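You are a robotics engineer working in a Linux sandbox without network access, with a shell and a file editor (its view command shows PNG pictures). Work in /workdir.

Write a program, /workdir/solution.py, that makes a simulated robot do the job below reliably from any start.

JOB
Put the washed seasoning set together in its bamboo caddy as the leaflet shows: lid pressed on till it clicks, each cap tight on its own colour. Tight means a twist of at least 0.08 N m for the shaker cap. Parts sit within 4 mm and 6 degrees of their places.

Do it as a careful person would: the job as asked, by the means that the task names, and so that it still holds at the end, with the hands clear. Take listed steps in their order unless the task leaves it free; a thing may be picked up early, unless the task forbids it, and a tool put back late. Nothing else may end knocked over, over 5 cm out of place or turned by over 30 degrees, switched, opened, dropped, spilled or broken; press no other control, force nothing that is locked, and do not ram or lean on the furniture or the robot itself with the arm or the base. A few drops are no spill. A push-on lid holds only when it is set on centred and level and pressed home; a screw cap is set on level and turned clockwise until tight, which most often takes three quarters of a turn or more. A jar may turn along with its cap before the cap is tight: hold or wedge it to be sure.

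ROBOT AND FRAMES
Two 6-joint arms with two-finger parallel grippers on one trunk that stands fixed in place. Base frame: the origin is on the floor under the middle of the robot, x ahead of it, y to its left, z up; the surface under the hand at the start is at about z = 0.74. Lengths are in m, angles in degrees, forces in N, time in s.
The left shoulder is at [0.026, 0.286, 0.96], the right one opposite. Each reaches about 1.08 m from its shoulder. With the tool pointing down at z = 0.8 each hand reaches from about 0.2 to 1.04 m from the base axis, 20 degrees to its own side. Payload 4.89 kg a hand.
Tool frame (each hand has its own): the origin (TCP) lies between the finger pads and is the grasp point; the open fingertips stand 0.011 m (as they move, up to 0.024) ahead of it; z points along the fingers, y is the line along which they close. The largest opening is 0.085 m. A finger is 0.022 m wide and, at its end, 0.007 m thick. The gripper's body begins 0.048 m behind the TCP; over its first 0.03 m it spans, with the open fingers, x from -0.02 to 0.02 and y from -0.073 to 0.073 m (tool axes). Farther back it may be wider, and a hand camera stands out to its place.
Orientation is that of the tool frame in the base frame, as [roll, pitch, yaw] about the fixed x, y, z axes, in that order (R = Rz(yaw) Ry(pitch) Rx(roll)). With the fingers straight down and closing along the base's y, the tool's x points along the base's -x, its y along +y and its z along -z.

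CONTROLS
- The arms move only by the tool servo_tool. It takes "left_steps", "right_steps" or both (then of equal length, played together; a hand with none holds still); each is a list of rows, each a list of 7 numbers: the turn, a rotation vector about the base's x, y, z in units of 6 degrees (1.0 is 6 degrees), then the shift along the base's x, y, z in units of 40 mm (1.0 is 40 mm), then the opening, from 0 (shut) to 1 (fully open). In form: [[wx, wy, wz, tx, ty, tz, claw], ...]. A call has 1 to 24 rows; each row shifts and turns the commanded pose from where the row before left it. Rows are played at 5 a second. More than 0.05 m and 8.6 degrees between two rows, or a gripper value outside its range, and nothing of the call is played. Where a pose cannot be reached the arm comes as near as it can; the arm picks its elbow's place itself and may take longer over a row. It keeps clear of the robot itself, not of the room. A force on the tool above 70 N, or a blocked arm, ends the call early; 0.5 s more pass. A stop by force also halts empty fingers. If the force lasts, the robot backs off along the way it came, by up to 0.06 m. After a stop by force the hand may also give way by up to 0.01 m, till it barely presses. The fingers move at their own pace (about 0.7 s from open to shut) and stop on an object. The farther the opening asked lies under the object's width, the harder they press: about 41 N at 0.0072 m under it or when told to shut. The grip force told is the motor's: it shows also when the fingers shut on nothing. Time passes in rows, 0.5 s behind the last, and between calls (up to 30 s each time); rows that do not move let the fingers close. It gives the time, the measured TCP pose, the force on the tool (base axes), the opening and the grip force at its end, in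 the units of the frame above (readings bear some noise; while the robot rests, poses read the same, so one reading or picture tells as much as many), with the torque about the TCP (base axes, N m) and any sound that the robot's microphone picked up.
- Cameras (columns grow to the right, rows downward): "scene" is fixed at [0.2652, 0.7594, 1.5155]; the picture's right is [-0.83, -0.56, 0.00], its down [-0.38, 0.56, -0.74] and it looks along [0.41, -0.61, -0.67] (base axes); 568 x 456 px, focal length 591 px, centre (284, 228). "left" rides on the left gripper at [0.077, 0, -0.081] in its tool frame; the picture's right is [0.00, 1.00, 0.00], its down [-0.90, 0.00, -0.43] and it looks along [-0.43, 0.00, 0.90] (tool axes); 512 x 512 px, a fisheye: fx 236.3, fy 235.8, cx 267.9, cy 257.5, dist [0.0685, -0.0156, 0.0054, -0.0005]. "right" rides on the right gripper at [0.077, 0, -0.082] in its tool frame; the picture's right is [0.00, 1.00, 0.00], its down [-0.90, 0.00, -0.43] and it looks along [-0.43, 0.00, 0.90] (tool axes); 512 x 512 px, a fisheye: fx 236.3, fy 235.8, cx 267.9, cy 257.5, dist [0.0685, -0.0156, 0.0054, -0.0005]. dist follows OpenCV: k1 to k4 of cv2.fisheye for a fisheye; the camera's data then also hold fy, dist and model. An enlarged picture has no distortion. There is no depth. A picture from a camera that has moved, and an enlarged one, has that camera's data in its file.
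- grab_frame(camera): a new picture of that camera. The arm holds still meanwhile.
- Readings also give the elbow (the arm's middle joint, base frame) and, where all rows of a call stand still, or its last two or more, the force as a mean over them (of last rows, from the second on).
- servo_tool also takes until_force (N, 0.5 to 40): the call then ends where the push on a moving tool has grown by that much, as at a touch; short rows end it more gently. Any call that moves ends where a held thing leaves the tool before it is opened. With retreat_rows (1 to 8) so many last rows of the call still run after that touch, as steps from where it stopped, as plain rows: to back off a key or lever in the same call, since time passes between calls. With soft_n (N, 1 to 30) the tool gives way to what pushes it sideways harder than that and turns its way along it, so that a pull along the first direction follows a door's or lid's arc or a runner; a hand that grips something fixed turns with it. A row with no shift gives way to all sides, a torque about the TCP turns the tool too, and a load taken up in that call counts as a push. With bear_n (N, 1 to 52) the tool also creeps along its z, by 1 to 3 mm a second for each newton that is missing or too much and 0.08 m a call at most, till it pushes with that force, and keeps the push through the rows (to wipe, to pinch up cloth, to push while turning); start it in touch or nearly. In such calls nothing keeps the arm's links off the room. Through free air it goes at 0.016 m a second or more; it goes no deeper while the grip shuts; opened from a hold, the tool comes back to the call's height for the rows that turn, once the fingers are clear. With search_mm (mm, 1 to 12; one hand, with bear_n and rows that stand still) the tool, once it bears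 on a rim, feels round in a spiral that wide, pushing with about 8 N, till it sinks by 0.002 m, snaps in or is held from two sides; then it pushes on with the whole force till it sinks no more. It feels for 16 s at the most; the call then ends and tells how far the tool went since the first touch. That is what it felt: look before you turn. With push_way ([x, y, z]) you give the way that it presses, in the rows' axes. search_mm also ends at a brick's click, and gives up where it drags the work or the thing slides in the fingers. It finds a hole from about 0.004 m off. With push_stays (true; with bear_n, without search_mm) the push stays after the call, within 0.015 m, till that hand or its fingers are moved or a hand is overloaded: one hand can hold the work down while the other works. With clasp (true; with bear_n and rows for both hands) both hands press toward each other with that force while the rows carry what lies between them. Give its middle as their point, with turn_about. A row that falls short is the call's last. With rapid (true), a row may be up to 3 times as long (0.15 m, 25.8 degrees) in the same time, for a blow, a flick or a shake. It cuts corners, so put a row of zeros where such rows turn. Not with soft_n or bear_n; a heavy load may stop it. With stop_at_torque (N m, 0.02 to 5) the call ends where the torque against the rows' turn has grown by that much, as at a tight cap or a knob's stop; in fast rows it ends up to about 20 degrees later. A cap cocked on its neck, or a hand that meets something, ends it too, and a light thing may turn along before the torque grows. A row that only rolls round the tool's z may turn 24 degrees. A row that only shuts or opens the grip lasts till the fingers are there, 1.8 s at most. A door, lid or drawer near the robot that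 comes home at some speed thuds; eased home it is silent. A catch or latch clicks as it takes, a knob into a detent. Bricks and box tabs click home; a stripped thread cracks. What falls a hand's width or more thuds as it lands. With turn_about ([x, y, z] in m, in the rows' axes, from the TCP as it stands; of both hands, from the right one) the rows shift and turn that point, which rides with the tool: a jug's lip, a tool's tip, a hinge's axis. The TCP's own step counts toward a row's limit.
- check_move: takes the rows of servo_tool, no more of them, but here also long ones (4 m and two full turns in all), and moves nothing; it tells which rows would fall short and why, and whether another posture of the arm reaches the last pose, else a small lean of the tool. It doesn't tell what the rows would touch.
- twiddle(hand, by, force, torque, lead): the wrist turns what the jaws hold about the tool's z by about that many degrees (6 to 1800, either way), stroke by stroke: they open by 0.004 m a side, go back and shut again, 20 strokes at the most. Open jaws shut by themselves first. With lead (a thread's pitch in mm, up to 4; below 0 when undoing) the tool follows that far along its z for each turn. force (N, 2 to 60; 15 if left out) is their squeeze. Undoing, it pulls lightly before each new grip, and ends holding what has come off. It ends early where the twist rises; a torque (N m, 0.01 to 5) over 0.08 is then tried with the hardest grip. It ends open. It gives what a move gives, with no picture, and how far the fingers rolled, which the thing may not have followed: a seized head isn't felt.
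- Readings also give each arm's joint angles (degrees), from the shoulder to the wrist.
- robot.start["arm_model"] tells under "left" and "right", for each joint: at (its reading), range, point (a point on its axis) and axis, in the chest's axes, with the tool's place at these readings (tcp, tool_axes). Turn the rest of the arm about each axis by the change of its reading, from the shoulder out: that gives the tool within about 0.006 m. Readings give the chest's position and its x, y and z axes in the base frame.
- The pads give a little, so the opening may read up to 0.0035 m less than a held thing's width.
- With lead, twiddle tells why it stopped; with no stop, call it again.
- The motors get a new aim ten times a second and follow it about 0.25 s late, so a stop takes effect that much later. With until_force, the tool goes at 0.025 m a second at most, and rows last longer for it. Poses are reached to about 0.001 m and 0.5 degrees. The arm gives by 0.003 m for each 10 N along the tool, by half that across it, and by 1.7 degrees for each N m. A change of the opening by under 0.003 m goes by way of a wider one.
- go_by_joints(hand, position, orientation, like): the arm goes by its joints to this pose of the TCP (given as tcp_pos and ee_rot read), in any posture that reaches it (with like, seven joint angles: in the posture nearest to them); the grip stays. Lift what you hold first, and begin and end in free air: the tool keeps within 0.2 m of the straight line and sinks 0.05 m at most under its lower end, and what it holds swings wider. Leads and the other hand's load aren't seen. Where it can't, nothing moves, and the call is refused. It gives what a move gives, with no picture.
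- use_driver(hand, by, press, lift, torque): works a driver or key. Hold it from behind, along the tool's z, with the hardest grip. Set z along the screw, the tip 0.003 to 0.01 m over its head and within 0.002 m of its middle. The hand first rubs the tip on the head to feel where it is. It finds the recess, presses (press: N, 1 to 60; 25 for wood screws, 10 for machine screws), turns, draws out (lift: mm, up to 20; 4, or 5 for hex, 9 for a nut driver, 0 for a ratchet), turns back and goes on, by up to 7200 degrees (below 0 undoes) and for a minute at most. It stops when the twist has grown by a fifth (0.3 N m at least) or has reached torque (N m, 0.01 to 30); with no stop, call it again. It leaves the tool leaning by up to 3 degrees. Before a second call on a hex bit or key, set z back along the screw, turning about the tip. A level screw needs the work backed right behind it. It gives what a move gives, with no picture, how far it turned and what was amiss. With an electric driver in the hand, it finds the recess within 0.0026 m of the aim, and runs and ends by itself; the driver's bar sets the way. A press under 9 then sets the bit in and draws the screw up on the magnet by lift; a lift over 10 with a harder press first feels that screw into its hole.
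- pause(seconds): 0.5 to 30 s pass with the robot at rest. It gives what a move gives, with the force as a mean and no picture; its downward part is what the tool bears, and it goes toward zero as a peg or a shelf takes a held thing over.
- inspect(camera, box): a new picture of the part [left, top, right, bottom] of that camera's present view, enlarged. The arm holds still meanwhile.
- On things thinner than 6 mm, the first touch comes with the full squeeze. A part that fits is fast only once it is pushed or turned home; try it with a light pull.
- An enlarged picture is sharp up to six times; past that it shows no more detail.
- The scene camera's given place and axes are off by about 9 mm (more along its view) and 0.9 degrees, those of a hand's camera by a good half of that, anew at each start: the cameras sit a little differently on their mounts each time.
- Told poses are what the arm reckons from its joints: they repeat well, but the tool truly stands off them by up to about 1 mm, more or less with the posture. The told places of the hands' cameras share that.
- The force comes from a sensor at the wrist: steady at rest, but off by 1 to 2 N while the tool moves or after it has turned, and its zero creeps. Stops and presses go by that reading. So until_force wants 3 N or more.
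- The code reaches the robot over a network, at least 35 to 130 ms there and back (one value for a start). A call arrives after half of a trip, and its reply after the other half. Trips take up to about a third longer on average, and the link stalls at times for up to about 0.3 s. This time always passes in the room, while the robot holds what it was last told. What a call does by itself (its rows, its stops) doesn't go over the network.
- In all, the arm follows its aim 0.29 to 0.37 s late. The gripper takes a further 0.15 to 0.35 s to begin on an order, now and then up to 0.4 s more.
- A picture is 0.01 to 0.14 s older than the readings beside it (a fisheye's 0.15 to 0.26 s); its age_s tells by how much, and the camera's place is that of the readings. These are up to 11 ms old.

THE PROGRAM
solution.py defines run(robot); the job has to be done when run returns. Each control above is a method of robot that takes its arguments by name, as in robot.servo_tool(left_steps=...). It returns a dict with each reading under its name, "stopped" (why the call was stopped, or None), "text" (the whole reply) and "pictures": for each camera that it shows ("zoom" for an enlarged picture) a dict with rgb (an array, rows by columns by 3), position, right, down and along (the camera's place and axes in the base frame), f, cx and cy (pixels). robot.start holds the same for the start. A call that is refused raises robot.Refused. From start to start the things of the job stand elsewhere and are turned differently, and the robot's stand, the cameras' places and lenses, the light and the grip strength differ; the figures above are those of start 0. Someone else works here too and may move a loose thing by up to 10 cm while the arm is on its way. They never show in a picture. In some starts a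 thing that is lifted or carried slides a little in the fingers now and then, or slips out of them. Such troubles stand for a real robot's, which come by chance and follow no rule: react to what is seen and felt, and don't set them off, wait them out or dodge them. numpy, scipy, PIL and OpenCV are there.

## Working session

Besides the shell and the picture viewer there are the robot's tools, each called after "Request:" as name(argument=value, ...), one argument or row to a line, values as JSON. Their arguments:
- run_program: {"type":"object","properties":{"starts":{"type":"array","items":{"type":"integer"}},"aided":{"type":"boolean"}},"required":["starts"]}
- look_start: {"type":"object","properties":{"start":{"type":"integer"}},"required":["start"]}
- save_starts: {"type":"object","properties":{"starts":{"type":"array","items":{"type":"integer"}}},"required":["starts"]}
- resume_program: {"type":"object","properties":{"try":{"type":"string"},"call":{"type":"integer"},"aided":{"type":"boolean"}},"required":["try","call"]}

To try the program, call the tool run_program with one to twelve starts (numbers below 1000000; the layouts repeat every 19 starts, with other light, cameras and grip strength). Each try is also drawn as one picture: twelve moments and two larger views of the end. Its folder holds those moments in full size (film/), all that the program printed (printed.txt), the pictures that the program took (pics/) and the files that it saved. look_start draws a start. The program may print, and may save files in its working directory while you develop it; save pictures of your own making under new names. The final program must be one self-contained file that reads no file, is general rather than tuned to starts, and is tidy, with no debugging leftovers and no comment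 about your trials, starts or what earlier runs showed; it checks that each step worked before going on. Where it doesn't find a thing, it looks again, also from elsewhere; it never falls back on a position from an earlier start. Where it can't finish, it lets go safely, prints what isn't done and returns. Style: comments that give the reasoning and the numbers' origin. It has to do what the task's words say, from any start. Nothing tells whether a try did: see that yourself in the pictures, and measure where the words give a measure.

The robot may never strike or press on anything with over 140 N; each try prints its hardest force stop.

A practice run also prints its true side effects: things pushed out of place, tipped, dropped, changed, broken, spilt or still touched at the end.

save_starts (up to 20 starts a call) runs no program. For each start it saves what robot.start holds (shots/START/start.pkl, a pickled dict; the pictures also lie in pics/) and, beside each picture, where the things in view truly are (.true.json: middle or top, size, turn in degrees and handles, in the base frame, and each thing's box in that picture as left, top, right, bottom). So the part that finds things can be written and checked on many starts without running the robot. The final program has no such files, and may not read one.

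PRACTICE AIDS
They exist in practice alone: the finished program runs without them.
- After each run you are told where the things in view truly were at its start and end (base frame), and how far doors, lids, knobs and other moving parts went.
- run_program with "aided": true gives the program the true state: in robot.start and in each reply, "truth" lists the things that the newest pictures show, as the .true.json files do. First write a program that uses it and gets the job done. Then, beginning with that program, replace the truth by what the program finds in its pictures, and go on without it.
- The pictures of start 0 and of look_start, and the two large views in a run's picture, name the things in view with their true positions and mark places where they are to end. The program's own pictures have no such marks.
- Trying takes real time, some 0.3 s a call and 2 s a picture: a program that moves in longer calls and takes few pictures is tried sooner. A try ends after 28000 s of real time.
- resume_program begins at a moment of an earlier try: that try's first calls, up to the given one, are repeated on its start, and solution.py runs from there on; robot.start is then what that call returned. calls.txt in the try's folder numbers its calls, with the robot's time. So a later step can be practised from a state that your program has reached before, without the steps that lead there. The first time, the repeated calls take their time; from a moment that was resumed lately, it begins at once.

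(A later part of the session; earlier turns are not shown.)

```bash
cd /workdir; cat src/a_head.py src/b_shape.py src/c_parts.py
```

```text
"""Assembles the seasoning set in its bamboo caddy."""

import collections
import contextlib
import functools
import itertools
from dataclasses import dataclass, replace

import cv2
import numpy as np
from scipy.optimize import least_squares
from scipy.spatial.transform import Rotation

MM = 0.001
UP = np.array([0.0, 0.0, 1.0])
HANDS = ("left", "right")


# ---------------------------------------------------------------- poses (4 x 4 matrices)

def shift(x=0.0, y=0.0, z=0.0):
    pose = np.eye(4)
    pose[:3, 3] = x, y, z
    return pose


def turn(axis, degrees):
    i, j = {"x": (1, 2), "y": (2, 0), "z": (0, 1)}[axis]
    cos, sin = np.cos(np.radians(degrees)), np.sin(np.radians(degrees))
    pose = np.eye(4)
    pose[i, i], pose[i, j], pose[j, i], pose[j, j] = cos, -sin, sin, cos
    return pose


def upright(x, y, z, yaw):
    return shift(x, y, z) @ turn("z", yaw)


def swung(pose, centre, degrees):
    """The pose turned about the plumb line through a point."""
    return shift(*centre) @ turn("z", degrees) @ shift(*-centre) @ pose


def inverse(pose):
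    back = np.eye(4)
    back[:3, :3] = pose[:3, :3].T
    back[:3, 3] = -pose[:3, 3] @ pose[:3, :3]
    return back


def carry(pose, points):
    """Points given in a frame, as seen from that frame's parent."""
    return np.asarray(points) @ pose[:3, :3].T + pose[:3, 3]


def nudged(pose, change):
    """The pose shifted by change[:3] and turned on the spot by the rotation vector change[3:]."""
    new = pose.copy()
    new[:3, :3] = cv2.Rodrigues(np.array(change[3:], float))[0] @ pose[:3, :3]
    new[:3, 3] += change[:3]
    return new


def change_between(old, new):
    spin = Rotation.from_matrix(new[:3, :3] @ old[:3, :3].T).as_rotvec()
    return np.r_[new[:3, 3] - old[:3, 3], spin]


def spin_between(one, other):
    """The rotation vector that takes one direction to the other by the shortest way."""
    axis = np.cross(one, other)
    return unit(axis) * np.arctan2(length(axis), np.dot(one, other))


def yaw_of(pose):
    return np.degrees(np.arctan2(pose[1, 0] - pose[0, 1], pose[0, 0] + pose[1, 1]))


def tilt_of(pose):
    return np.degrees(np.arccos(np.clip(pose[2, 2], -1, 1)))


def wrapped(degrees, period=360.0):
    return (degrees + period / 2) % period - period / 2


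def length(vectors):
    return np.linalg.norm(vectors, axis=-1)


def unit(vectors):
    return vectors / (length(vectors)[..., None] + 1e-15)


def apart(one, other):
    """Horizontal distance between two poses."""
    return length(one[:2, 3] - other[:2, 3])


# ---------------------------------------------------------------- shapes

def oblong(width, depth, corner, z, x=0.0, y=0.0):
    """A ring of points, anticlockwise, round a rectangle with rounded corners."""
    points = []
    for quarter, (sx, sy) in enumerate([(1, 1), (-1, 1), (-1, -1), (1, -1)]):
        for angle in np.radians(90 * quarter + np.linspace(0, 90, 5 if corner else 1)):
            points.append([x + sx * (width / 2 - corner) + corner * np.cos(angle),
                           y + sy * (depth / 2 - corner) + corner * np.sin(angle), z])
    return np.array(points)


def square(width, corner, z, x=0.0, y=0.0):
    return oblong(width, width, corner, z, x, y)


def circle(width, z, x=0.0, y=0.0, corners=36):
    angles = np.linspace(0, 2 * np.pi, corners, endpoint=False)
    return np.c_[x + width / 2 * np.cos(angles), y + width / 2 * np.sin(angles), np.full(corners, z)]


def closed(*rings):
    """A skin over these rings, with both ends shut."""
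    first, last = (np.tile(ring.mean(axis=0), (len(ring), 1)) for ring in (rings[0], rings[-1]))
    return [first, *rings, last]


def tube(*rings):
    """A skin over these rings that runs back into itself."""
    return [*rings, *rings[:2]]


class Shape:
    """A thing's surface, given in mm: it tells which of its edges an eye sees and what it hides.

    A skin is a list of rings, from the bottom up the outside and down the inside. Clear skins
    hide nothing. A mark is a printed outline, anticlockwise as seen from outside.
    """

    def __init__(self, solid=(), clear=(), marks=(), spacing=2.0, clear_spacing=2.0):
        edges, triangles = [], []
        for rings, opaque in [(r, True) for r in solid] + [(r, False) for r in clear]:
            here = np.array(rings) * MM
            ahead = np.roll(here, -1, axis=1)
            faces = unit(np.cross(ahead[1:] - here[:-1], here[1:] - ahead[:-1]))
            edges.append((here[1:-1], ahead[1:-1], faces[:-1], faces[1:], opaque))
            edges.append((here[:-1], here[1:], np.roll(faces, 1, axis=1), faces, opaque))
            if opaque:
                triangles.append(np.stack([here[:-1], ahead[:-1], ahead[1:]], 2).reshape(-1, 3, 3))
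                triangles.append(np.stack([here[:-1], ahead[1:], here[1:]], 2).reshape(-1, 3, 3))
        for outline in marks:
            here = np.array(outline) * MM
            face = np.tile(unit(np.cross(here[1] - here[0], here[2] - here[1])), (len(here), 1))
            edges.append((here, np.roll(here, -1, axis=0), face, face, None))

        samples = []
        for *columns, opaque in edges:
            for start, end, one, other in zip(*(c.reshape(-1, 3) for c in columns)):
                fold = one @ other
                if length(end - start) < 0.05 * MM or (fold > 0.9999 and opaque is not None):
                    continue
                # A fold of over 60 degrees shows by its shading; a chamfer only as an outline.
                shows = opaque is None or (opaque and fold < 0.5)
                count = max(1, round(length(end - start) / MM / (clear_spacing if opaque is False else spacing)))
                for share in (np.arange(count) + 0.5) / count:
                    samples.append([*(start + share * (end - start)), *unit(end - start), *one, *other, shows])
        samples = np.array(samples)
        self.points, self.tangents = samples[:, 0:3], samples[:, 3:6]
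        self.faces, self.shows = samples[:, 6:12].reshape(-1, 2, 3), samples[:, 12] > 0
        triangles = np.concatenate(triangles) if triangles else np.zeros((0, 3, 3))
        area = length(np.cross(triangles[:, 1] - triangles[:, 0], triangles[:, 2] - triangles[:, 0]))
        self.triangles = triangles[area > 1e-9]

    def hides(self, eye, points):
        """Which points lie behind the solid skins, for an eye; all in the shape's frame."""
        rays = np.float32(points - eye)
        a, b, c = (self.triangles - eye).transpose(1, 0, 2)
        volume = np.sum(np.cross(a, b) * c, axis=1)
        a, b, c, volume = (v[volume < -1e-13] for v in (a, b, c, volume))
        # Each ray as a sum of the rays to a triangle's corners: it passes through the triangle
        # if all three shares are positive, and ends behind it if they add up to more than one.
        shares = [rays @ np.float32(np.cross(p, q).T / volume) for p, q in ((b, c), (c, a), (a, b))]
        beyond = np.float32(1 + 0.4 * MM / length(rays))[:, None]
        return np.any((shares[0] > 0) & (shares[1] > 0) & (shares[2] > 0) & (sum(shares) > beyond), axis=1)

    def edges_seen(self, eye):
        """Indices of the edge points that show to an eye, which is given in the shape's frame."""
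        facing = np.einsum("nfk,nk->nf", self.faces, eye - self.points) > 0
        seen = np.flatnonzero((facing[:, 0] != facing[:, 1]) | (self.shows & facing[:, 0]))
        return seen[~self.hides(eye, self.points[seen])]


# ---------------------------------------------------------------- the set and the hand
# Sizes are in mm, measured on the parts. Each part's frame lies in the middle of its foot, z up.

TABLE = 0.74
TUB_POCKET = -36.4       # along the caddy's x, which points from the tub to the shakers
SHAKER_POCKETS = 85.6
POCKET_FLOOR = 8.0
CUP_BAR = 1.8            # a cup's cross bar lies this far off its middle
# The leaflet's view from above has the tub on the left, green in front and red at the back.
POCKET_OF = {"green": -64.0, "yellow": 0.0, "red": 64.0}


def caddy_shape():
    width, depth, top, split = 238.9, 195.9, 23.5, 50.0
    skins = [[oblong(width - 2, depth - 2, 0, 0), oblong(width - 1, depth - 1, 0, 0),
              oblong(width, depth, 0, top), oblong(width - 1, depth - 1, 0, top)]]
    # The top is cut into one field for each pocket. The pockets' floors lie in shadow and are left out.
    fields = [(oblong(width / 2 + split, depth, 0, top, (split - width / 2) / 2), 142.8, TUB_POCKET, 0.0)]
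    for y in POCKET_OF.values():
        border = oblong(width / 2 - split, depth / 3, 0, top, (split + width / 2) / 2, np.sign(y) * depth / 3)
        fields.append((border, 44.0, SHAKER_POCKETS, y))
    for border, size, x, y in fields:
        skins.append([border, square(size, 0, top, x, y), square(size, 0, POCKET_FLOOR, x, y)])
    return Shape(skins, spacing=3)


def tub_shape():
    boss = closed(square(21.2, 1.5, 4.4), square(21.2, 1.5, 9), square(19.2, 0.5, 10))
    wall = tube(square(140.4, 15.9, 4), square(140.4, 15.9, 71.8), square(135.2, 13.3, 71.8), square(134.6, 13, 3.3))
    floor = closed(square(138.4, 15, 0), square(140.4, 15.9, 4))
    # The white boss is the one strong feature, so it gets as many points as the faint walls.
    return Shape([boss], [wall, floor], spacing=0.6, clear_spacing=7)


def well_shape():
    return Shape([tube(square(29.5, 4.2, 0), square(29.5, 4.2, 46), square(25.2, 1.5, 46),
                       square(23.6, 0.7, 45.2), square(23.6, 0.7, 0))], spacing=1.5)


def cup_shape():
    def ring(inset, z):
        """The notch for the well is at -x, -y, the round corner opposite."""
        half, notch = 32.55 - inset, inset - 17.45
        corner = square(2 * half, 12.7 - inset, z)[:5]
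        return np.r_[corner, [[-half, half, z], [-half, notch, z], [notch, notch, z],
                              [notch, -half, z], [half, -half, z]]]

    bar = closed(oblong(62, 3, 0, 28, y=CUP_BAR), oblong(62, 3, 0, 48, y=CUP_BAR))
    return Shape([closed(ring(1, 0), ring(0, 3), ring(0, 49.8), ring(2.3, 49.8), ring(2.3, 2)), bar])


def dipper_shape():
    bowl = closed(circle(20, 0), circle(20, 14), circle(14, 14), circle(14, 2))
    handle = closed(oblong(3.2, 9.7, 0, 10, 6.45), oblong(3.2, 9.7, 0, 59.8, 6.45))
    return Shape([bowl, handle], spacing=1.2)


def frame_shape():
    return Shape([tube(square(133, 12.5, 0), square(134, 13, 6), square(144.4, 18, 6), square(144.4, 18, 9),
                       square(142.4, 17, 10), square(124.5, 8.2, 10), square(124.5, 8.2, 0))], spacing=3)


def lid_shape():
    knob = closed(circle(28, 10.5), circle(28, 31), circle(24, 33))
    plate = closed(square(140.1, 15.7, 7), square(140.1, 15.7, 10))
    skirt = tube(square(120.5, 8.5, 0), square(123, 8.7, 2.5), square(123, 8.7, 7.2),
                 square(117.2, 6, 7.2), square(117.2, 6, 0))
    return Shape([knob], [plate, skirt], spacing=1.2, clear_spacing=6)


def shaker_shape():
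    neck = closed(circle(29.9, 67.7), circle(29.9, 79.4), circle(26.9, 80.9))
    glass = closed(square(39.5, 5, 0), square(42, 5.5, 3), square(42, 5.5, 62.4), square(33, 5.5, 67.7))
    marks = [circle(2.6, 81.05, x, y, corners=8) for x, y, _ in circle(14.1, 0, corners=6)]
    # A label with a white band on each of the four sides.
    for side, (low, high) in itertools.product((0, 90, 180, 270), ((21.2, 53.2), (30.7, 43.7))):
        corners = [[21.15, -15.1, low], [21.15, 15.1, low], [21.15, 15.1, high], [21.15, -15.1, high]]
        marks.append(carry(turn("z", side), corners))
    return Shape([neck, glass], marks=marks)


def cap_shape():
    profile = (30.7, 13), (30.7, 0), (37.3, 0), (37.1, 15.9), (35.1, 16.9)
    return Shape([closed(*(circle(width, z, corners=60) for width, z in profile))])


def leaflet_shape():
    return Shape([closed(oblong(4, 430, 0, 0), oblong(4, 430, 0, 306))], spacing=6)


PAD_HALF_WIDTH = 11.0
FULLY_OPEN = 85.0
LINK_RADIUS = 0.06       # m, with the housings of the wrist's joints
DOWN = turn("y", 180)


def fingertip(opening):
    """How far the tips stand ahead of the TCP (mm): each finger swings on a 57.5 mm link."""
    return np.sqrt(57.5 ** 2 - (opening / 2 - 5.5) ** 2) - 33.2


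def hand_skins(opening):
    """The gripper at this opening (mm), as slabs along the tool's x."""
    def slab(outline, front, back, side=1):
        outline = cv2.convexHull(np.float32(outline) * np.float32([side, 1]))[:, 0]
        return closed(*(np.c_[np.full(len(outline), x), outline] for x in (back, front)))

    def link(*joints):
        return np.concatenate([circle(14.5, 0, y, z, corners=8)[:, :2] for y, z in joints])

    y, z = opening / 2, fingertip(opening)
    swing = np.radians(40 - 6.8) - np.arcsin((y - 5.5) / 57.5)
    crank = 30.6 + 31.7 * np.cos(swing), -83.5 + 31.7 * np.sin(swing)
    knuckle, heel = (y + 7.7, z - 44.5), (y + 25.7, z - 51)
    finger = [([(y, z), (y + 7.5, z), (y + 7.5, z - 38), (y, z - 38)], PAD_HALF_WIDTH + 0.3),
              ([(y + 7, z - 3), (y + 12, z - 4), (y + 15, z - 15), (y + 15, z - 45), (y + 7, z - 45)], 7.5),
              (link(knuckle, heel), 14), (link(knuckle, (13.2, -77.5)), 19), (link(heel, crank), 19)]
    skins = [slab(outline, half, -half, side) for outline, half in finger for side in (1, -1)]
    return skins + [slab([(-20, -62), (20, -62), (42, -80), (42, -100), (-42, -100), (-42, -80)], 24, -24)]


@functools.lru_cache(maxsize=None)
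def hand_shape(opening):
    return Shape(hand_skins(opening), spacing=5)


@functools.lru_cache(maxsize=None)
def hand_points(opening):
    """Points all over the gripper, its camera and the wrist, for clearance checks."""
    camera = [square(36, 8, z, 82) for z in (-76, -94, -112)]
    cable_box = [square(30, 5, z, -42) for z in (-85, -125)]
    wrist = [circle(84, z, corners=16) for z in range(-100, -301, -25)]
    return np.r_[hand_shape(opening).points, np.concatenate(camera + cable_box + wrist) * MM]


@dataclass(frozen=True)
class Grip:
    """A way to pinch an upright part from above (mm and degrees, in the part's frame)."""
    width: float
    low: float              # the fingers reach down to here ...
    top: float              # ... on faces that end here
    gap: float              # room at each pad while the fingers are open
    every: int              # the grip repeats round the part at this angle
    x: float = 0.0          # the spot between the pads
    y: float = 0.0
    yaw: float = 0.0        # at 0 the fingers close along the part's y
    leans: tuple = (-45, 45)    # about the closing line, which keeps the pads flat on the faces
    cost: float = 0.0       # how much less it is liked, in degrees of lean
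    seating: bool = True    # False: only good enough to set the part down elsewhere on the table
    righting: bool = False  # True: meant for a part that has fallen over
    ends: bool = False

    @property
    def depth(self):
        """How far the part can slide down before it is out of the fingers (m)."""
        return (self.top - self.low) * MM


def side_grip(width, low, top, every):
    """A pinch from outside that also works on a part that lies on its side or on its head."""
    return Grip(width, low, top, 5, every, leans=(-150, 150), seating=False, righting=True)


def end_grip(height, low, top):
    """A pinch on both ends of a lying part; `low` and `top` count from its axis."""
    return Grip(height, low, top, min(5, (FULLY_OPEN - height) / 2), 5, cost=20, seating=False, righting=True, ends=True)


@dataclass(frozen=True)
class Patch:
    """Seen from above, a thing shows this colour between two radii at about this height (mm)."""
    colour: str             # None: the colour of the single part
    inner: float
    outer: float
    height: float


@dataclass(frozen=True, eq=False)
class Kind:
    """What things of one sort have in common."""
    shape: Shape
    blocks: tuple           # room taken: (width, depth, corner radius, height, wall or None) in mm
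    period: int             # it looks the same after this turn; 0 if it is round
    patch: Patch = None
    grips: tuple = ()
    paint: tuple = ()       # spots that tell its colour: poses whose z points out of the surface

    @property
    def height(self):
        return max(block[3] for block in self.blocks) * MM

    def hull(self):
        return np.concatenate([oblong(w, d, r, z) for w, d, r, h, _ in self.blocks for z in (0, h)]) * MM

    def radius(self):
        return length(self.hull[:, :2]).max()

    @property
    def size(self):
        """The radius of a ball round its middle that holds it."""
        return np.hypot(self.radius, self.height / 2)

    def middle(self, pose):
        return carry(pose, [0, 0, self.height / 2])

    def lowest(self, pose):
        return carry(pose, self.shape.points)[:, 2].min()

    def alike(self, pose):
        """All poses in which it looks the same as in this one."""
        return [pose @ turn("z", yaw) for yaw in range(0, 360, self.period or 15)]

    def nearest_alike(self, pose, wanted):
        """Of the poses in which it looks the same, the one that is turned most like `wanted`."""
        yaw = yaw_of(inverse(pose) @ wanted)
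        return pose @ turn("z", yaw - wrapped(yaw, self.period) if self.period else yaw)

    def gap(self, pose, other):
        """How far its corners have to go from one pose to look as in the other."""
        return length(carry(self.nearest_alike(pose, other), self.hull) - carry(other, self.hull)).max()


LABEL_SPOTS = tuple(turn("z", side) @ shift(21.15 * MM, y * MM, z * MM) @ turn("y", 90)
                    for side in (0, 90, 180, 270) for y in (-10, -5, 0, 5, 10) for z in (26, 48.5))
CAP_SPOTS = tuple(turn("z", side) @ shift(x * MM, 0, z * MM) @ turn("y", slant)
                  for side in range(0, 360, 30) for x, z, slant in ((10, 16.9, 0), (18.6, 8, 90), (17, 0, 180)))

CADDY = Kind(caddy_shape(), ((239, 196, 0, 24, None),), 360, Patch("bamboo", 0, 110, 24))
LEAFLET = Kind(leaflet_shape(), ((4, 430, 0, 306, None),), 360, Patch("white", 0, 150, 130))
TUB = Kind(tub_shape(), ((140.4, 140.4, 16, 72, 2.7),), 90, Patch("white", 0, 11, 10),
           (Grip(2.7, 44, 72, 7, 90, y=68.8, leans=(-30, 30)),))
WELL = Kind(well_shape(), ((29.5, 29.5, 4, 46, None),), 90, Patch("orange", 0, 19, 25),
            (Grip(29.5, 29, 46, 5, 90), end_grip(46, -2, 14), side_grip(29.5, 18, 46, 90)))
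CUP = Kind(cup_shape(), ((65, 65, 0, 50, None),), 360, Patch("white", 0, 38, 30),
           (Grip(3, 32, 48, 4, 360, y=CUP_BAR, leans=(-35, 35)),
            Grip(2.3, 33, 50, 4, 180, y=31.4, leans=(-15, 15), cost=8),
            Grip(65, 28, 50, 5, 90, cost=4), end_grip(50, 20, 32), side_grip(65, 20, 50, 90)))
DIPPER = Kind(dipper_shape(), ((20, 20, 10, 60, None),), 360, Patch("lime", 0, 11, 12),
              (Grip(3.2, 48.5, 60, 5, 360, x=6.45, yaw=90, leans=(-15, 15)),
               Grip(3.2, 36, 56, 5, 360, x=6.45, yaw=90, leans=(-45, 20)),
               Grip(3.2, 36, 56, 5, 360, x=6.45, yaw=90, leans=(25, 45), seating=False),    # the fingers hide it
               Grip(9.7, 36, 56, 5, 360, x=6.45, cost=8), side_grip(20, 1.5, 14, 5)))
FRAME = Kind(frame_shape(), ((144.4, 144.4, 18, 10, 10),), 90, Patch("orange", 63, 82, 8),
             (Grip(10, 1.5, 10, 4, 90, y=67.2, leans=(-20, 20)),))
LID = Kind(lid_shape(), ((140, 140, 16, 10, None), (28, 28, 14, 33, None)), 90, Patch("orange", 0, 15, 26),
           (Grip(28, 13, 31, 7, 15, leans=(-35, 35)),))
SHAKER = Kind(shaker_shape(), ((42, 42, 5, 66, None), (30, 30, 15, 81, None)), 90, Patch("white", 0, 15, 78),
              (Grip(42, 45, 62, 4.5, 90), Grip(30, 68.5, 80, 5, 15, leans=(-30, 30), cost=12),
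               end_grip(81, -8, 13), side_grip(42, 32, 62, 90)), LABEL_SPOTS)
CAP = Kind(cap_shape(), ((37, 37, 18.5, 17, None),), 0, Patch(None, 0, 19, 12),
           (Grip(37, 4, 16, 5, 15, leans=(-40, 40)), end_grip(17, 0, 18), side_grip(37, 2, 16, 15)), CAP_SPOTS)


@dataclass(eq=False)
class Thing:
    name: str
    kind: Kind
    base: object = None         # the thing that it sits in or on in the finished set
    seats: tuple = ()           # its right poses in that thing's frame
    depth: float = 0.0          # how far above its seat it can first touch anything (m)
    proud: float = 0.0          # how far above its seat it rests until it is pressed or screwed home (m)
    colour: str = None
    pose: np.ndarray = None     # where it was last seen
    found: bool = False         # False while it has to be looked for
    seated: bool = False
    mishaps: tuple = ()         # the hand's poses on it with which something went wrong

    @property
    def hull(self):
        return carry(self.pose, self.kind.hull)

    @property
    def colours(self):
        return [colour for colour in (self.colour, self.kind.patch.colour) if colour]

    @property
    def level(self):
        """Whether it is known to stand level, so that its height and slant need not be seen."""
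        return self.seated or tilt_of(self.pose) < 0.01

    def distance(self, points):
        """From each point to the room that the thing takes; negative inside it."""
        local = carry(inverse(self.pose), points) / MM
        nearest = np.inf
        for width, depth, corner, height, wall in self.kind.blocks:
            beyond = np.abs(local[..., :2]) - [width / 2 - corner, depth / 2 - corner]
            aside = length(np.maximum(beyond, 0)) + np.minimum(beyond.max(axis=-1), 0) - corner
            if wall:
                aside = np.abs(aside + wall / 2) - wall / 2
            above = np.abs(local[..., 2] - height / 2) - height / 2
            outside = np.hypot(np.maximum(aside, 0), np.maximum(above, 0))
            nearest = np.minimum(nearest, outside + np.minimum(np.maximum(aside, above), 0))
        return nearest * MM

    @property
    def home(self):
        """Its place in the finished set."""
        return self.base.home @ self.seats[0] if self.base else self.pose

    def mark_seated(self):
        """Its frame is turned like its base's, so that the seats on it lie as in the leaflet."""
        self.pose, self.seated = self.kind.nearest_alike(self.pose, self.base.pose), True

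    def rests_at(self, goal, high=0.0, aside=3 * MM):
        """Whether it is at that pose, or up to `high` above it, by a stricter rule than the job's 4 mm and 6 degrees."""
        off = inverse(goal) @ self.kind.nearest_alike(self.pose, goal)
        return (length(off[:2, 3]) < aside and -3 * MM < off[2, 3] < high + 3 * MM
                and tilt_of(off) < 3 and abs(yaw_of(off)) < 5)


def leaflet_steps(caddy):
    """The parts in the leaflet's order, with their seats."""
    def at(x, y, z):
        return (shift(x * MM, y * MM, z * MM),)

    tub = Thing("tub", TUB, caddy, at(TUB_POCKET, 0, POCKET_FLOOR), 16 * MM)
    well = Thing("dipper well", WELL, tub, at(0, 0, 4), 68 * MM)
    # 33.6 mm shares out the 5 mm that two cups leave in the tub between its walls and the middle.
    corners = tuple(turn("z", yaw) @ at(33.6, 33.6, 4.3)[0] for yaw in (0, 90, 180, 270))
    cups = [Thing("corner cup", CUP, tub, corners, 68 * MM) for _ in corners]
    # The well is an open tube, so the dipper stands on the tub's boss, its handle toward the shakers.
    dipper = Thing("dipper", DIPPER, well, at(0, 0, 6), 44 * MM)
    frame = Thing("seal frame", FRAME, tub, at(0, 0, 66), 6 * MM)
    lid = Thing("lid", LID, frame, at(0, 0, 3.3), 7 * MM, proud=2 * MM)
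    shakers = [Thing(f"{colour} shaker", SHAKER, caddy, at(SHAKER_POCKETS, y, POCKET_FLOOR), 16 * MM, colour=colour)
               for colour, y in POCKET_OF.items()]
    caps = [Thing(f"{shaker.colour} cap", CAP, shaker, at(0, 0, 68.7), 12 * MM, proud=4 * MM, colour=shaker.colour)
            for shaker in shakers]
    return [tub, well, *cups, dipper, frame, lid, *shakers, *caps]
```

```bash
cd /workdir; cat src/d_view.py src/e_find.py
```

```text
# ---------------------------------------------------------------- pictures

class View:
    """One picture with its camera. `tool` is the hand's pose, `mount` the camera's on the hand."""

    def __init__(self, picture, tool, mount, opening):
        self.lens, self.tool, self.opening = picture, tool, opening
        self.mount = mount  #dev
        self.pose = tool @ mount
        self.eye = self.pose[:3, 3]
        self.rgb = np.float32(picture["rgb"])
        # Brightness and two colour differences. Shadows only change the first, so colour counts more.
        self.tones = self.rgb @ np.float32([[0.33, 1.0, 0.5], [0.34, -1.0, 0.5], [0.33, 0.0, -1.0]])

    def grain(self):
        """The usual step from pixel to pixel where there is no edge."""
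        return np.median(length(cv2.Sobel(self.tones, cv2.CV_32F, 1, 0, ksize=5, scale=1 / 64)[::4, ::4]))

    def pixels(self, points):
        """Where points of the base frame show in the picture."""
        local = carry(inverse(self.pose), points)
        lens, across, depth = self.lens, local[..., :2], local[..., 2:]
        if "dist" in lens:
            radius = length(across)[..., None] + 1e-12
            angle = np.minimum(np.arctan2(radius, depth), 1.6)
            across = across / radius * angle * np.polyval([*lens["dist"][::-1], 1.0], angle ** 2)
        else:
            across = across / np.maximum(depth, 1e-3)
        return across * [lens["f"], lens.get("fy", lens["f"])] + [lens["cx"], lens["cy"]]

    def holds(self, pixels, border=3):
        """Which pixels lie in the picture; a fisheye's corners are black beyond 1.15 f."""
        inside = np.all((pixels > border) & (pixels < np.array(self.rgb.shape[1::-1]) - 1 - border), axis=-1)
        if "dist" in self.lens:
            inside &= length(pixels - [self.lens["cx"], self.lens["cy"]]) < 1.15 * self.lens["f"]
        return inside

    def sees(self, points, covers=()):
        """Which points are in the picture, hidden neither by the hand nor by the things in `covers`."""
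        seen = self.holds(self.pixels(points))
        for shape, place in [(hand_shape(self.opening), self.tool), *((c.kind.shape, c.pose) for c in covers)]:
            back = inverse(place)
            seen[seen] = ~shape.hides(carry(back, self.eye), carry(back, points[seen]))
        return seen

    def in_front(self, kind, pose, things):
        """Those of the things that may stand between the camera and a thing at that pose."""
        line = np.linspace(self.eye, kind.middle(pose), 30)
        return [thing for thing in things if thing.distance(line).min() < kind.size]

    def scale_at(self, point):
        """Pixels for each metre at that point."""
        slopes = (self.pixels(point + MM * np.eye(3)) - self.pixels(point)) / MM
        return np.sqrt(np.sum(slopes ** 2) / 2)

    def aimed(self, point, half, step):
        """What a camera in the same place sees round a point when aimed right at it, at `step` m a pixel."""
        distance, count = length(point - self.eye), round(half / step)
        pose = nudged(self.pose, np.r_[0, 0, 0, spin_between(self.pose[:3, 2], point - self.eye)])
        ticks = step * np.arange(-count, count + 1)
        plane = carry(pose, np.dstack(np.broadcast_arrays(ticks, ticks[:, None], distance)))
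        smooth = cv2.GaussianBlur(self.rgb, None, 0.4 * step * self.scale_at(point))
        picture = {"rgb": sample(smooth, self.pixels(plane)), "f": distance / step, "cx": count, "cy": count}
        return View(picture, self.tool, inverse(self.tool) @ pose, self.opening)


def sample(image, pixels):
    """Bilinear look-up at an array of (column, row) pairs of any shape."""
    flat = np.float32(pixels).reshape(-1, 2)
    rows = -(-len(flat) // 1024)
    padded = np.resize(flat, (max(rows, 1), 1024, 2))
    found = cv2.remap(image, padded, None, cv2.INTER_LINEAR, borderMode=cv2.BORDER_REPLICATE)
    return found.reshape(padded.size // 2, -1)[:len(flat)].reshape(pixels.shape[:-1] + image.shape[2:])


class Outline:
    """The edge points of a shape that a view should show, given the things that may cover them."""

    def __init__(self, view, shape, pose, covers=()):
        seen = shape.edges_seen(carry(inverse(pose), view.eye))
        points = carry(pose, shape.points[seen])
        pixels = view.pixels(points)
        along = view.pixels(points + 0.1 * MM * shape.tangents[seen] @ pose[:3, :3].T) - pixels
        keep = view.sees(points, covers)
        self.share_seen = keep.mean()
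        self.scale = view.scale_at(points[keep].mean(axis=0)) if keep.any() else 1.0
        keep &= length(along) > 0.02 * MM * self.scale      # not edges that point at the camera
        self.view, self.pose, self.points, self.pixels = view, pose, shape.points[seen[keep]], pixels[keep]
        self.normals = unit(along[keep])[:, ::-1] * [1, -1]

    def steps(self, reach):
        """The six sharpest steps in the picture across each point, within reach: their offsets (m) and weights."""
        ticks = np.arange(-int(reach * self.scale) - 4, int(reach * self.scale) + 5)
        line = self.pixels[:, None] + ticks[None, :, None] * self.normals[:, None]
        aside = self.normals[:, None, ::-1] * [-1.5, 1.5]
        left, middle, right = (sample(self.view.tones, line + side * aside) for side in (-1, 0, 1))
        profile = (left + middle + right) / 3
        across = length(profile[:, 3:-1] - profile[:, 1:-3] + 0.5 * (profile[:, 4:] - profile[:, :-4])) / 4
        lengthwise = length((right - left)[:, 1:-3] + (right - left)[:, 2:-2] + (right - left)[:, 3:-1]) / 9
        before, peak, after = across[:, :-2], across[:, 1:-1], across[:, 2:]
        # An edge that runs the wrong way, or a step as weak as the grain, doesn't count.
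        valid = (peak > before) & (peak >= after) & (peak > max(1.0, 1.5 * self.view.grain))
        valid &= (lengthwise[:, 1:-1] < 0.5 * peak + 0.5) & self.view.holds(line[:, 3:-3], border=2)
        place = ticks[3:-3] + 0.5 * (before - after) / np.minimum(before - 2 * peak + after, -1e-6)
        peak, place = (np.pad(np.where(valid, values, 0), ((0, 0), (0, 3))) for values in (peak, place))
        best = np.argsort(-peak, axis=1)[:, :6]
        peak, place = (np.take_along_axis(values, best, 1) for values in (peak, place))
        # Sharpening leaves weak echoes beside a strong edge: they are weighed against it.
        return place / self.scale, peak ** 2 / (peak ** 2 + 2.0 ** 2 + (0.3 * peak[:, :1]) ** 2)

    def slopes(self):
        """How far (m) the points move across their edges with each of the pose's six changes."""
        moved = [self.view.pixels(carry(nudged(self.pose, step), self.points)) for step in 1e-5 * np.eye(6)]
        return np.sum((moved - self.pixels) * self.normals, axis=2).T / 1e-5 / self.scale


# ---------------------------------------------------------------- finding things

def slack(aside, up, tilt, yaw):
    """Six changes, as columns, by which a standing thing's pose may well be off (mm and degrees)."""
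    return np.diag([aside * MM, aside * MM, up * MM, *np.radians([tilt, tilt, yaw])])


STANDING = slack(3, 0.5, 0.2, 5)
FROM_AFAR = slack(3, 4, 0.6, 5)     # allows for a camera whose place on the hand is only as told
TUMBLED = slack(4, 10, 8, 8)
ASKEW = slack(3, 2, 2, 4)           # once a fallen part has been seen from two places


def fit(views, shape, pose, give, reach=3 * MM, covers=()):
    """The pose within reach that fits the pictures best, and the share of the edges found there.

    Thin walls show as pairs of edges, and a fit can settle on the wrong one of a pair. So the
    first round sets out from 60 poses spread over the slack `give`, and the best one goes on.
    """
    def pull(blur):
        """How far the steps within about this distance draw each point, and how surely."""
        gaps = offsets - (tried @ slopes.T)[..., None]
        odds = weights * np.exp(-0.5 * (gaps / blur) ** 2)
        total = odds.sum(axis=-1)
        return (odds * gaps).sum(axis=-1) / (total + 1e-12), total / (total + 0.1)

    first = pose
    tried = np.random.default_rng(0).normal(size=(60, 6)) * np.linspace(0, 1, 60)[:, None]
    for span in (reach, max(reach / 4, 0.8 * MM), 0.6 * MM):
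        outlines = [Outline(view, shape, pose, covers) for view in views]
        if min(len(outline.points) for outline in outlines) < 25:
            return pose, 0.0
        offsets, weights = np.concatenate([outline.steps(span) for outline in outlines], axis=1)
        slopes = np.concatenate([outline.slopes() for outline in outlines]) @ give
        strayed = np.linalg.solve(give, change_between(first, pose))
        finest = max(0.2 * MM, *(0.7 / outline.scale for outline in outlines))
        for blur in np.geomspace(max(0.3 * span, finest), finest, 8):
            gaps, sure = pull(blur)
            # Neighbouring points err alike, so a whole outline counts as no more than eight readings.
            weighted = slopes.T * sure[:, None] * 8 * len(views) / max(len(slopes), 50) / blur ** 2
            wanted = weighted @ gaps[..., None] - (strayed + tried)[..., None]
            tried = tried + np.linalg.solve(weighted @ slopes + np.eye(6), wanted)[..., 0]
        _, sure = pull(finest)
        best = np.argmax(sure.mean(axis=1) - 0.005 * length(strayed + tried) ** 2)
        pose, share = nudged(pose, give @ tried[best]), np.mean(sure[best] > 0.5)
        tried = np.zeros((1, 6))
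    return pose, share


def ranked(fits):
    return sorted(fits, key=lambda item: -item[1])


def best_of(fits):
    return ranked(fits)[0]


@functools.lru_cache(maxsize=8)
def edge_directions(view, blur):
    """For each pixel the cosine and sine of twice the edge's angle, fading out where there is none."""
    smooth = cv2.GaussianBlur(view.tones, None, max(0.7, 0.5 * blur))
    gx, gy = (cv2.Sobel(smooth, cv2.CV_32F, dx, 1 - dx, scale=1 / 8) for dx in (1, 0))
    xx, yy, xy = (cv2.GaussianBlur(np.sum(a * b, axis=2), None, 0.7 * blur) for a, b in ((gx, gx), (gy, gy), (gx, gy)))
    return np.float32(np.dstack([xx - yy, 2 * xy]) / (xx + yy + 3.0 / max(blur, 1) ** 2)[..., None])


def best_shift(view, kind, pose, moves, blur, covers=()):
    """The pose after that one of the moves which lays its outline best on the picture's edges, and a score."""
    outline = Outline(view, kind.shape, pose, covers)
    if len(outline.points) < 25:
        return pose, -1.0
    some = np.linspace(0, len(outline.points) - 1, min(120, len(outline.points))).astype(int)
    nx, ny = outline.normals[some].T
    there = sample(edge_directions(view, round(blur, 1)), view.pixels(carry(pose, outline.points[some]) + moves[:, None]))
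    scores = (there[..., 0] @ (nx * nx - ny * ny) + there[..., 1] @ (2 * nx * ny)) / len(some)
    return shift(*moves[np.argmax(scores)]) @ pose, scores.max()


def search(view, kind, pose, radius, swing, give, covers=()):
    """Slides and turns a shape round a pose; returns the best fit and its share of edges."""
    middle = kind.middle(pose)
    step = max(1.5 * MM, 1.6 / view.scale_at(middle), radius / 12)
    ticks = step * np.arange(-round(radius / step), round(radius / step) + 1)
    moves = np.array([(x, y, 0) for x in ticks for y in ticks if np.hypot(x, y) <= radius + step / 2])
    swing = min(swing, kind.period / 2 if abs(pose[2, 2]) > 0.9 else 180)
    lever = length((carry(pose, kind.hull) - middle)[:, :2]).max()
    yaws = np.linspace(-swing, swing, 1 + 2 * int(np.ceil(np.radians(swing) * lever / (2 * step))))
    blur = 0.8 * step * view.scale_at(middle)
    found = ranked(best_shift(view, kind, swung(pose, middle, yaw), moves, blur, covers) for yaw in yaws)
    return best_of([fit([view], kind.shape, guess, give, 2 * step, covers) for guess, _ in found[:3]])


def search_in_depth(view, kind, pose, radius, swing, give, covers=()):
    """The same at several distances. A camera whose place is only as told may be 25 mm off along its view."""
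    first, share = best = search(view, kind, pose, radius, swing, give, covers)
    for nearer in (-8, 8, -16, 16, -24, 24):
        if share > 0.3 and best[1] < 0.9:
            guess = shift(*nearer * MM * unit(view.eye - first[:3, 3])) @ first
            best = best_of([best, search(view, kind, guess, 0.02, 4, give, covers)])
    return best


def way_of_search(kind):
    """Only the caddy is looked for before the cameras are calibrated."""
    return search_in_depth if kind is CADDY else search


# The parts' hues (degrees) in light that shows the cups white. The table then has TABLE_COLOUR.
HUES = {"red": 4, "orange": 17, "bamboo": 36, "yellow": 43, "lime": 100, "green": 130}
TABLE_COLOUR = np.float32([0.82, 1.0, 0.9])
NEAREST, FARTHEST = 0.42, 1.25      # the stretch of x in which things are looked for


def table_grid(view, height, spacing):
    """Points of a level plane within 0.4 m to either side of the camera."""
    xs, ys = np.arange(NEAREST, FARTHEST, spacing), view.eye[1] + np.arange(-0.4, 0.4, spacing)
    return np.dstack([*np.meshgrid(xs, ys), np.full((len(ys), len(xs)), height)])


def colour_gains(view):
    """Factors that undo a camera's colour cast, from a view in which the table prevails."""
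    points = table_grid(view, TABLE, 0.02).reshape(-1, 3)
    points = points[(np.abs(points[:, 0] - (NEAREST + FARTHEST) / 2) < 0.2) & view.sees(points)]
    return TABLE_COLOUR / np.maximum(np.median(sample(view.rgb, view.pixels(points)), axis=0), 1)


def hue_saturation_value(rgb):
    return np.moveaxis(cv2.cvtColor(np.float32(rgb), cv2.COLOR_RGB2HSV), -1, 0)


def likeness(rgb, colour):
    """From 0 to 1, how much each pixel has that colour, once the camera's cast is undone."""
    hue, saturation, value = hue_saturation_value(rgb)
    if colour == "white":
        return np.exp(-(saturation / 0.12) ** 2) * np.minimum(value / 2, 1)
    return np.exp(-(wrapped(hue - HUES[colour]) / 16) ** 2) * np.minimum(saturation * value / 0.5, 1)


def colour_spots(view, gains, patch, colour, lookalikes=()):
    """Points at which a thing on the table might show such a patch, with their scores; the best first."""
    spacing = max(2.0, patch.outer / 16)
    points = table_grid(view, TABLE + patch.height * MM, spacing * MM)
    pixels = view.pixels(points)
    alike = likeness(sample(cv2.GaussianBlur(view.rgb, None, 0.7), pixels) * gains, colour) * view.holds(pixels)
    # Known things of a like colour count little, but not nothing: the thing may lie on them.
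    weights = np.ones(view.rgb.shape[:2], np.float32)
    for other in lookalikes:
        for corners in view.pixels(carry(other.pose, other.kind.shape.triangles)):
            cv2.fillConvexPoly(weights, np.int32(corners), 0.4)
    alike = alike * sample(cv2.erode(weights, np.ones((5, 5))), pixels)
    # The colour has to fill the patch and to stop at a band of 15 mm along its border.
    ticks = spacing * np.arange(-int((patch.outer + 20) / spacing), int((patch.outer + 20) / spacing) + 1)
    radius = np.hypot(*np.meshgrid(ticks, ticks))
    beyond = np.maximum(radius - patch.outer, patch.inner - radius)
    inside, band = beyond <= 0, (beyond > 5) & (beyond < 20)
    scores = cv2.filter2D(np.float32(alike), -1, inside / inside.sum() - band / band.sum())
    # Beyond 42 degrees from straight down, things hide each other too much.
    scores[length(points[..., :2] - view.eye[:2]) > 0.9 * (view.eye[2] - TABLE)] = 0
    while scores.max() > 0.13:
        best = points[np.unravel_index(np.argmax(scores), scores.shape)]
        yield best, scores.max()
        scores[length(points - best) < (patch.outer + 10) * MM] = 0


def colour_of(view, gains, kind, pose, covers):
    """Which of the set's three colours a cap or a shaker has; None if too little of it shows."""
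    spots = pose @ np.array(kind.paint)
    points = spots[:, :3, 3]
    facing = np.sum(spots[:, :3, 2] * unit(view.eye - points), axis=1) > 0.15
    points = points[facing & view.sees(points, covers)]
    if len(points) < 5:
        return None
    hues = hue_saturation_value(sample(cv2.GaussianBlur(view.rgb, None, 1), view.pixels(points))[None] * gains)[0]
    misses = {colour: np.median(np.abs(wrapped(hues - HUES[colour]))) for colour in POCKET_OF}
    note("    hues", np.median(wrapped(hues - 60)) + 60)  #dev
    return min(misses, key=misses.get)


def candidates(view, gains, thing, known):
    """Poses at which the thing may stand in a wide view from above, the best fitting first."""
    kind, patch = thing.kind, thing.kind.patch
    fits = []
    for (x, y, _), _ in itertools.islice(colour_spots(view, gains, patch, thing.colours[-1]), 40):
        guess = shift(x, y, TABLE)
        covers = view.in_front(kind, guess, known)
        taken = any(other.distance([x, y, TABLE + MM]) < 0 for other in known)
        if taken or not view.sees(carry(guess, [[0, 0, patch.height * MM]]), covers)[0]:
            continue
        fits.append(way_of_search(kind)(view, kind, guess, (8 + 0.4 * patch.outer) * MM, 180, FROM_AFAR, covers))
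        if len(fits) == 8:
            break
    # In a wide view the real thing shows 0.6 of its edges or more.
    return [pose for pose, share in ranked(fits) if share > 0.5]


def likely_spots(view, gains, thing, known):
    """Where a wide view shows a lost part's colours; the plainest spots and those near its last place first."""
    patch = thing.kind.patch
    patch = replace(patch, inner=0, outer=patch.outer - patch.inner, height=40)
    spots, kept = [], []
    for colour in thing.colours:
        like = {colour} if colour == "white" else {name for name, hue in HUES.items() if abs(hue - HUES[colour]) < 20}
        lookalikes = [other for other in known if like.intersection(other.colours)]
        for spot, score in colour_spots(view, gains, patch, colour, lookalikes):
            spots.append((spot, score - length(spot[:2] - thing.pose[:2, 3])))
    for spot, _ in ranked(spots):
        if all(length(spot - other) > 0.7 * thing.kind.size for other in kept):
            kept.append(spot)
    return kept[:5]


def tumbled_candidates(view, gains, thing, spot):
    """Poses in any attitude, on the table or on other things, in which a part may cover a spot of a view.

    Its outlines from all sides, 15 degrees apart, are turned and scaled as stencils and slid over
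    the picture's edge directions, where edges near its colour count the most. The three best
    poses of each slant are kept, since one view often can't tell the slants apart.
    """
    kind = thing.kind
    cell = max(1.2 * MM, kind.size / 20)
    flat = view.aimed(spot, 2.3 * kind.size + 0.01, cell / 2)
    coloured = cv2.dilate(cv2.blur(likeness(flat.rgb * gains, thing.colours[0]), (3, 3)), np.ones((9, 9)))
    directions = np.float32((edge_directions(flat, 2.0) * (0.4 + 0.6 * coloured[..., None]))[::2, ::2])
    distance, centre, half = length(spot - view.eye), flat.lens["cx"], int(1.35 * kind.size / cell)
    distances = distance * (view.eye[2] - TABLE - np.array([0.015, 0.05, 0.085])) / (view.eye[2] - spot[2])

    def match(aspect, outline, roll, away):
        spin = np.exp(1j * np.radians(roll))
        points = (outline.pixels - centre) @ [[0.5], [0.5j]] * spin * distance / away
        columns, rows = np.rint(points.view(float)).astype(int).clip(-half, half).T + half
        stencil = np.zeros((2 * half + 1, 2 * half + 1, 1), np.complex64)
        np.add.at(stencil, (rows, columns, 0), (outline.normals @ [1, 1j] * spin) ** 2)
        _, score, _, corner = cv2.minMaxLoc(cv2.matchTemplate(directions, stencil.view(np.float32), cv2.TM_CCORR))
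        swing = spin_between(UP, [*(np.add(corner, half) - centre / 2) * cell, distance])
        pose = flat.pose @ nudged(np.eye(4), np.r_[0, 0, 0, swing]) @ upright(0, 0, away, roll) @ aspect
        return pose, score / (len(points) + 25)

    poses = []
    for slant in range(0, 181, 15):
        found, kept = [], []
        sides = max(1, round(kind.period * np.sin(np.radians(slant)) / 15))
        for side in np.arange(sides) * kind.period / sides:
            aspect = DOWN @ turn("y", slant) @ upright(0, 0, -kind.height / 2, side)
            outline = Outline(flat, kind.shape, flat.pose @ shift(z=distance) @ aspect)
            found += [best_of([match(aspect, outline, roll, away) for away in distances]) for roll in range(0, 360, 10)]
        for pose, _ in ranked(found):
            if len(kept) < 3 and all(kind.gap(pose, other) > 5 * cell for other in kept):
                kept.append(pose)
        poses += kept
    return poses


def best_tumbled(views, kind, guesses, known):
    """The pose near one of the guesses that views from two places bear out best, and its share of edges.

    The closed side of a cap or cup fits wherever the open side does, so the number of edges counts too.
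    """
    def evidence(pose, share):
        return (share - 0.35) * sum(len(Outline(view, kind.shape, pose, known).points) for view in views)

    def at_its_distance(pose):
        moves = np.outer(np.arange(-0.08, 0.08, 0.004), unit(views[0].eye - kind.middle(pose)))
        moves = moves[moves[:, 2] >= min(TABLE - 0.015 - kind.lowest(pose), moves[-1, 2])]
        return best_shift(views[1], kind, pose, moves, (MM + kind.size / 40) * views[1].scale_at(guesses[0][:3, 3]))[0]

    def possible(pose):
        """It has to rest on something, and must not be a known part of the same kind."""
        height, points = kind.lowest(pose) - TABLE, carry(pose, kind.shape.points)
        borne = height < 5 * MM or any(other.distance(points).min() < 8 * MM for other in known)
        twin = any(other.kind is kind and length(kind.middle(pose) - kind.middle(other.pose)) < 0.015 for other in known)
        return height > -5 * MM and borne and not twin

    known = [other for other in known if other.distance(guesses[0][:3, 3]) < 0.25]
    fits = [fit(views, kind.shape, at_its_distance(guess), TUMBLED, 4 * MM + kind.size / 8) for guess in guesses]
    fits = [fit(views, kind.shape, pose, TUMBLED / 2, 4 * MM, known) for pose, share in fits if share > 0.25]
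    return max((item for item in fits if possible(item[0])), key=lambda item: evidence(*item), default=(None, 0.0))


WELL_CHAMFER = Shape(marks=[square(25.2, 1.5, 46)], spacing=1)
END_OVER_END = shift(z=WELL.height) @ DOWN


def true_ends(view, pose):
    """The well's pose, with its ends swapped if a close view says so. Only its top has a chamfer."""
    for guess, other in itertools.permutations([pose, pose @ END_OVER_END]):
        if guess[:3, 2] @ unit(view.eye - carry(guess, [0, 0, WELL.height])) > 0.3:
            offsets, weights = Outline(view, WELL_CHAMFER, guess).steps(0.3 * MM)
            if len(offsets) > 40:
                # Two thirds of the chamfer's edge show, or more; on the other end next to nothing does.
                shown = np.any((np.abs(offsets) < 0.35 * MM) & (weights > 0.2), axis=1)
                return guess if shown.mean() > 0.3 else other
    return pose


def true_mount(told, sightings):
    """The camera's place on the hand at which all sightings of one standing thing agree.

    A sighting is the tool's pose and the thing's pose as the camera saw it. Also returns where
    the thing stands and the largest distance by which a sighting still disagrees.
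    """
    def misses(values):
        mount, standing = nudged(told, values[:6]), upright(*values[6:8], TABLE, values[8])
        return np.array([change_between(standing, tool @ mount @ seen) for tool, seen in sightings])

    def weighed(values):
        # A sighting's place is good to about 0.3 mm. Its slant mostly repeats what was assumed.
        return (misses(values) / np.diag(slack(0.3, 0.4, 2, 0.2))).ravel()

    first = sightings[0][0] @ told @ sightings[0][1]
    best = least_squares(weighed, np.r_[np.zeros(6), first[:2, 3], yaw_of(first)], x_scale="jac").x
    note("    misses", (misses(best) * [1e3, 1e3, 1e3, 57, 57, 57]).round(1).tolist())  #dev
    return nudged(told, best[:6]), upright(*best[6:8], TABLE, best[8]), length(misses(best)[:, :3]).max()
```

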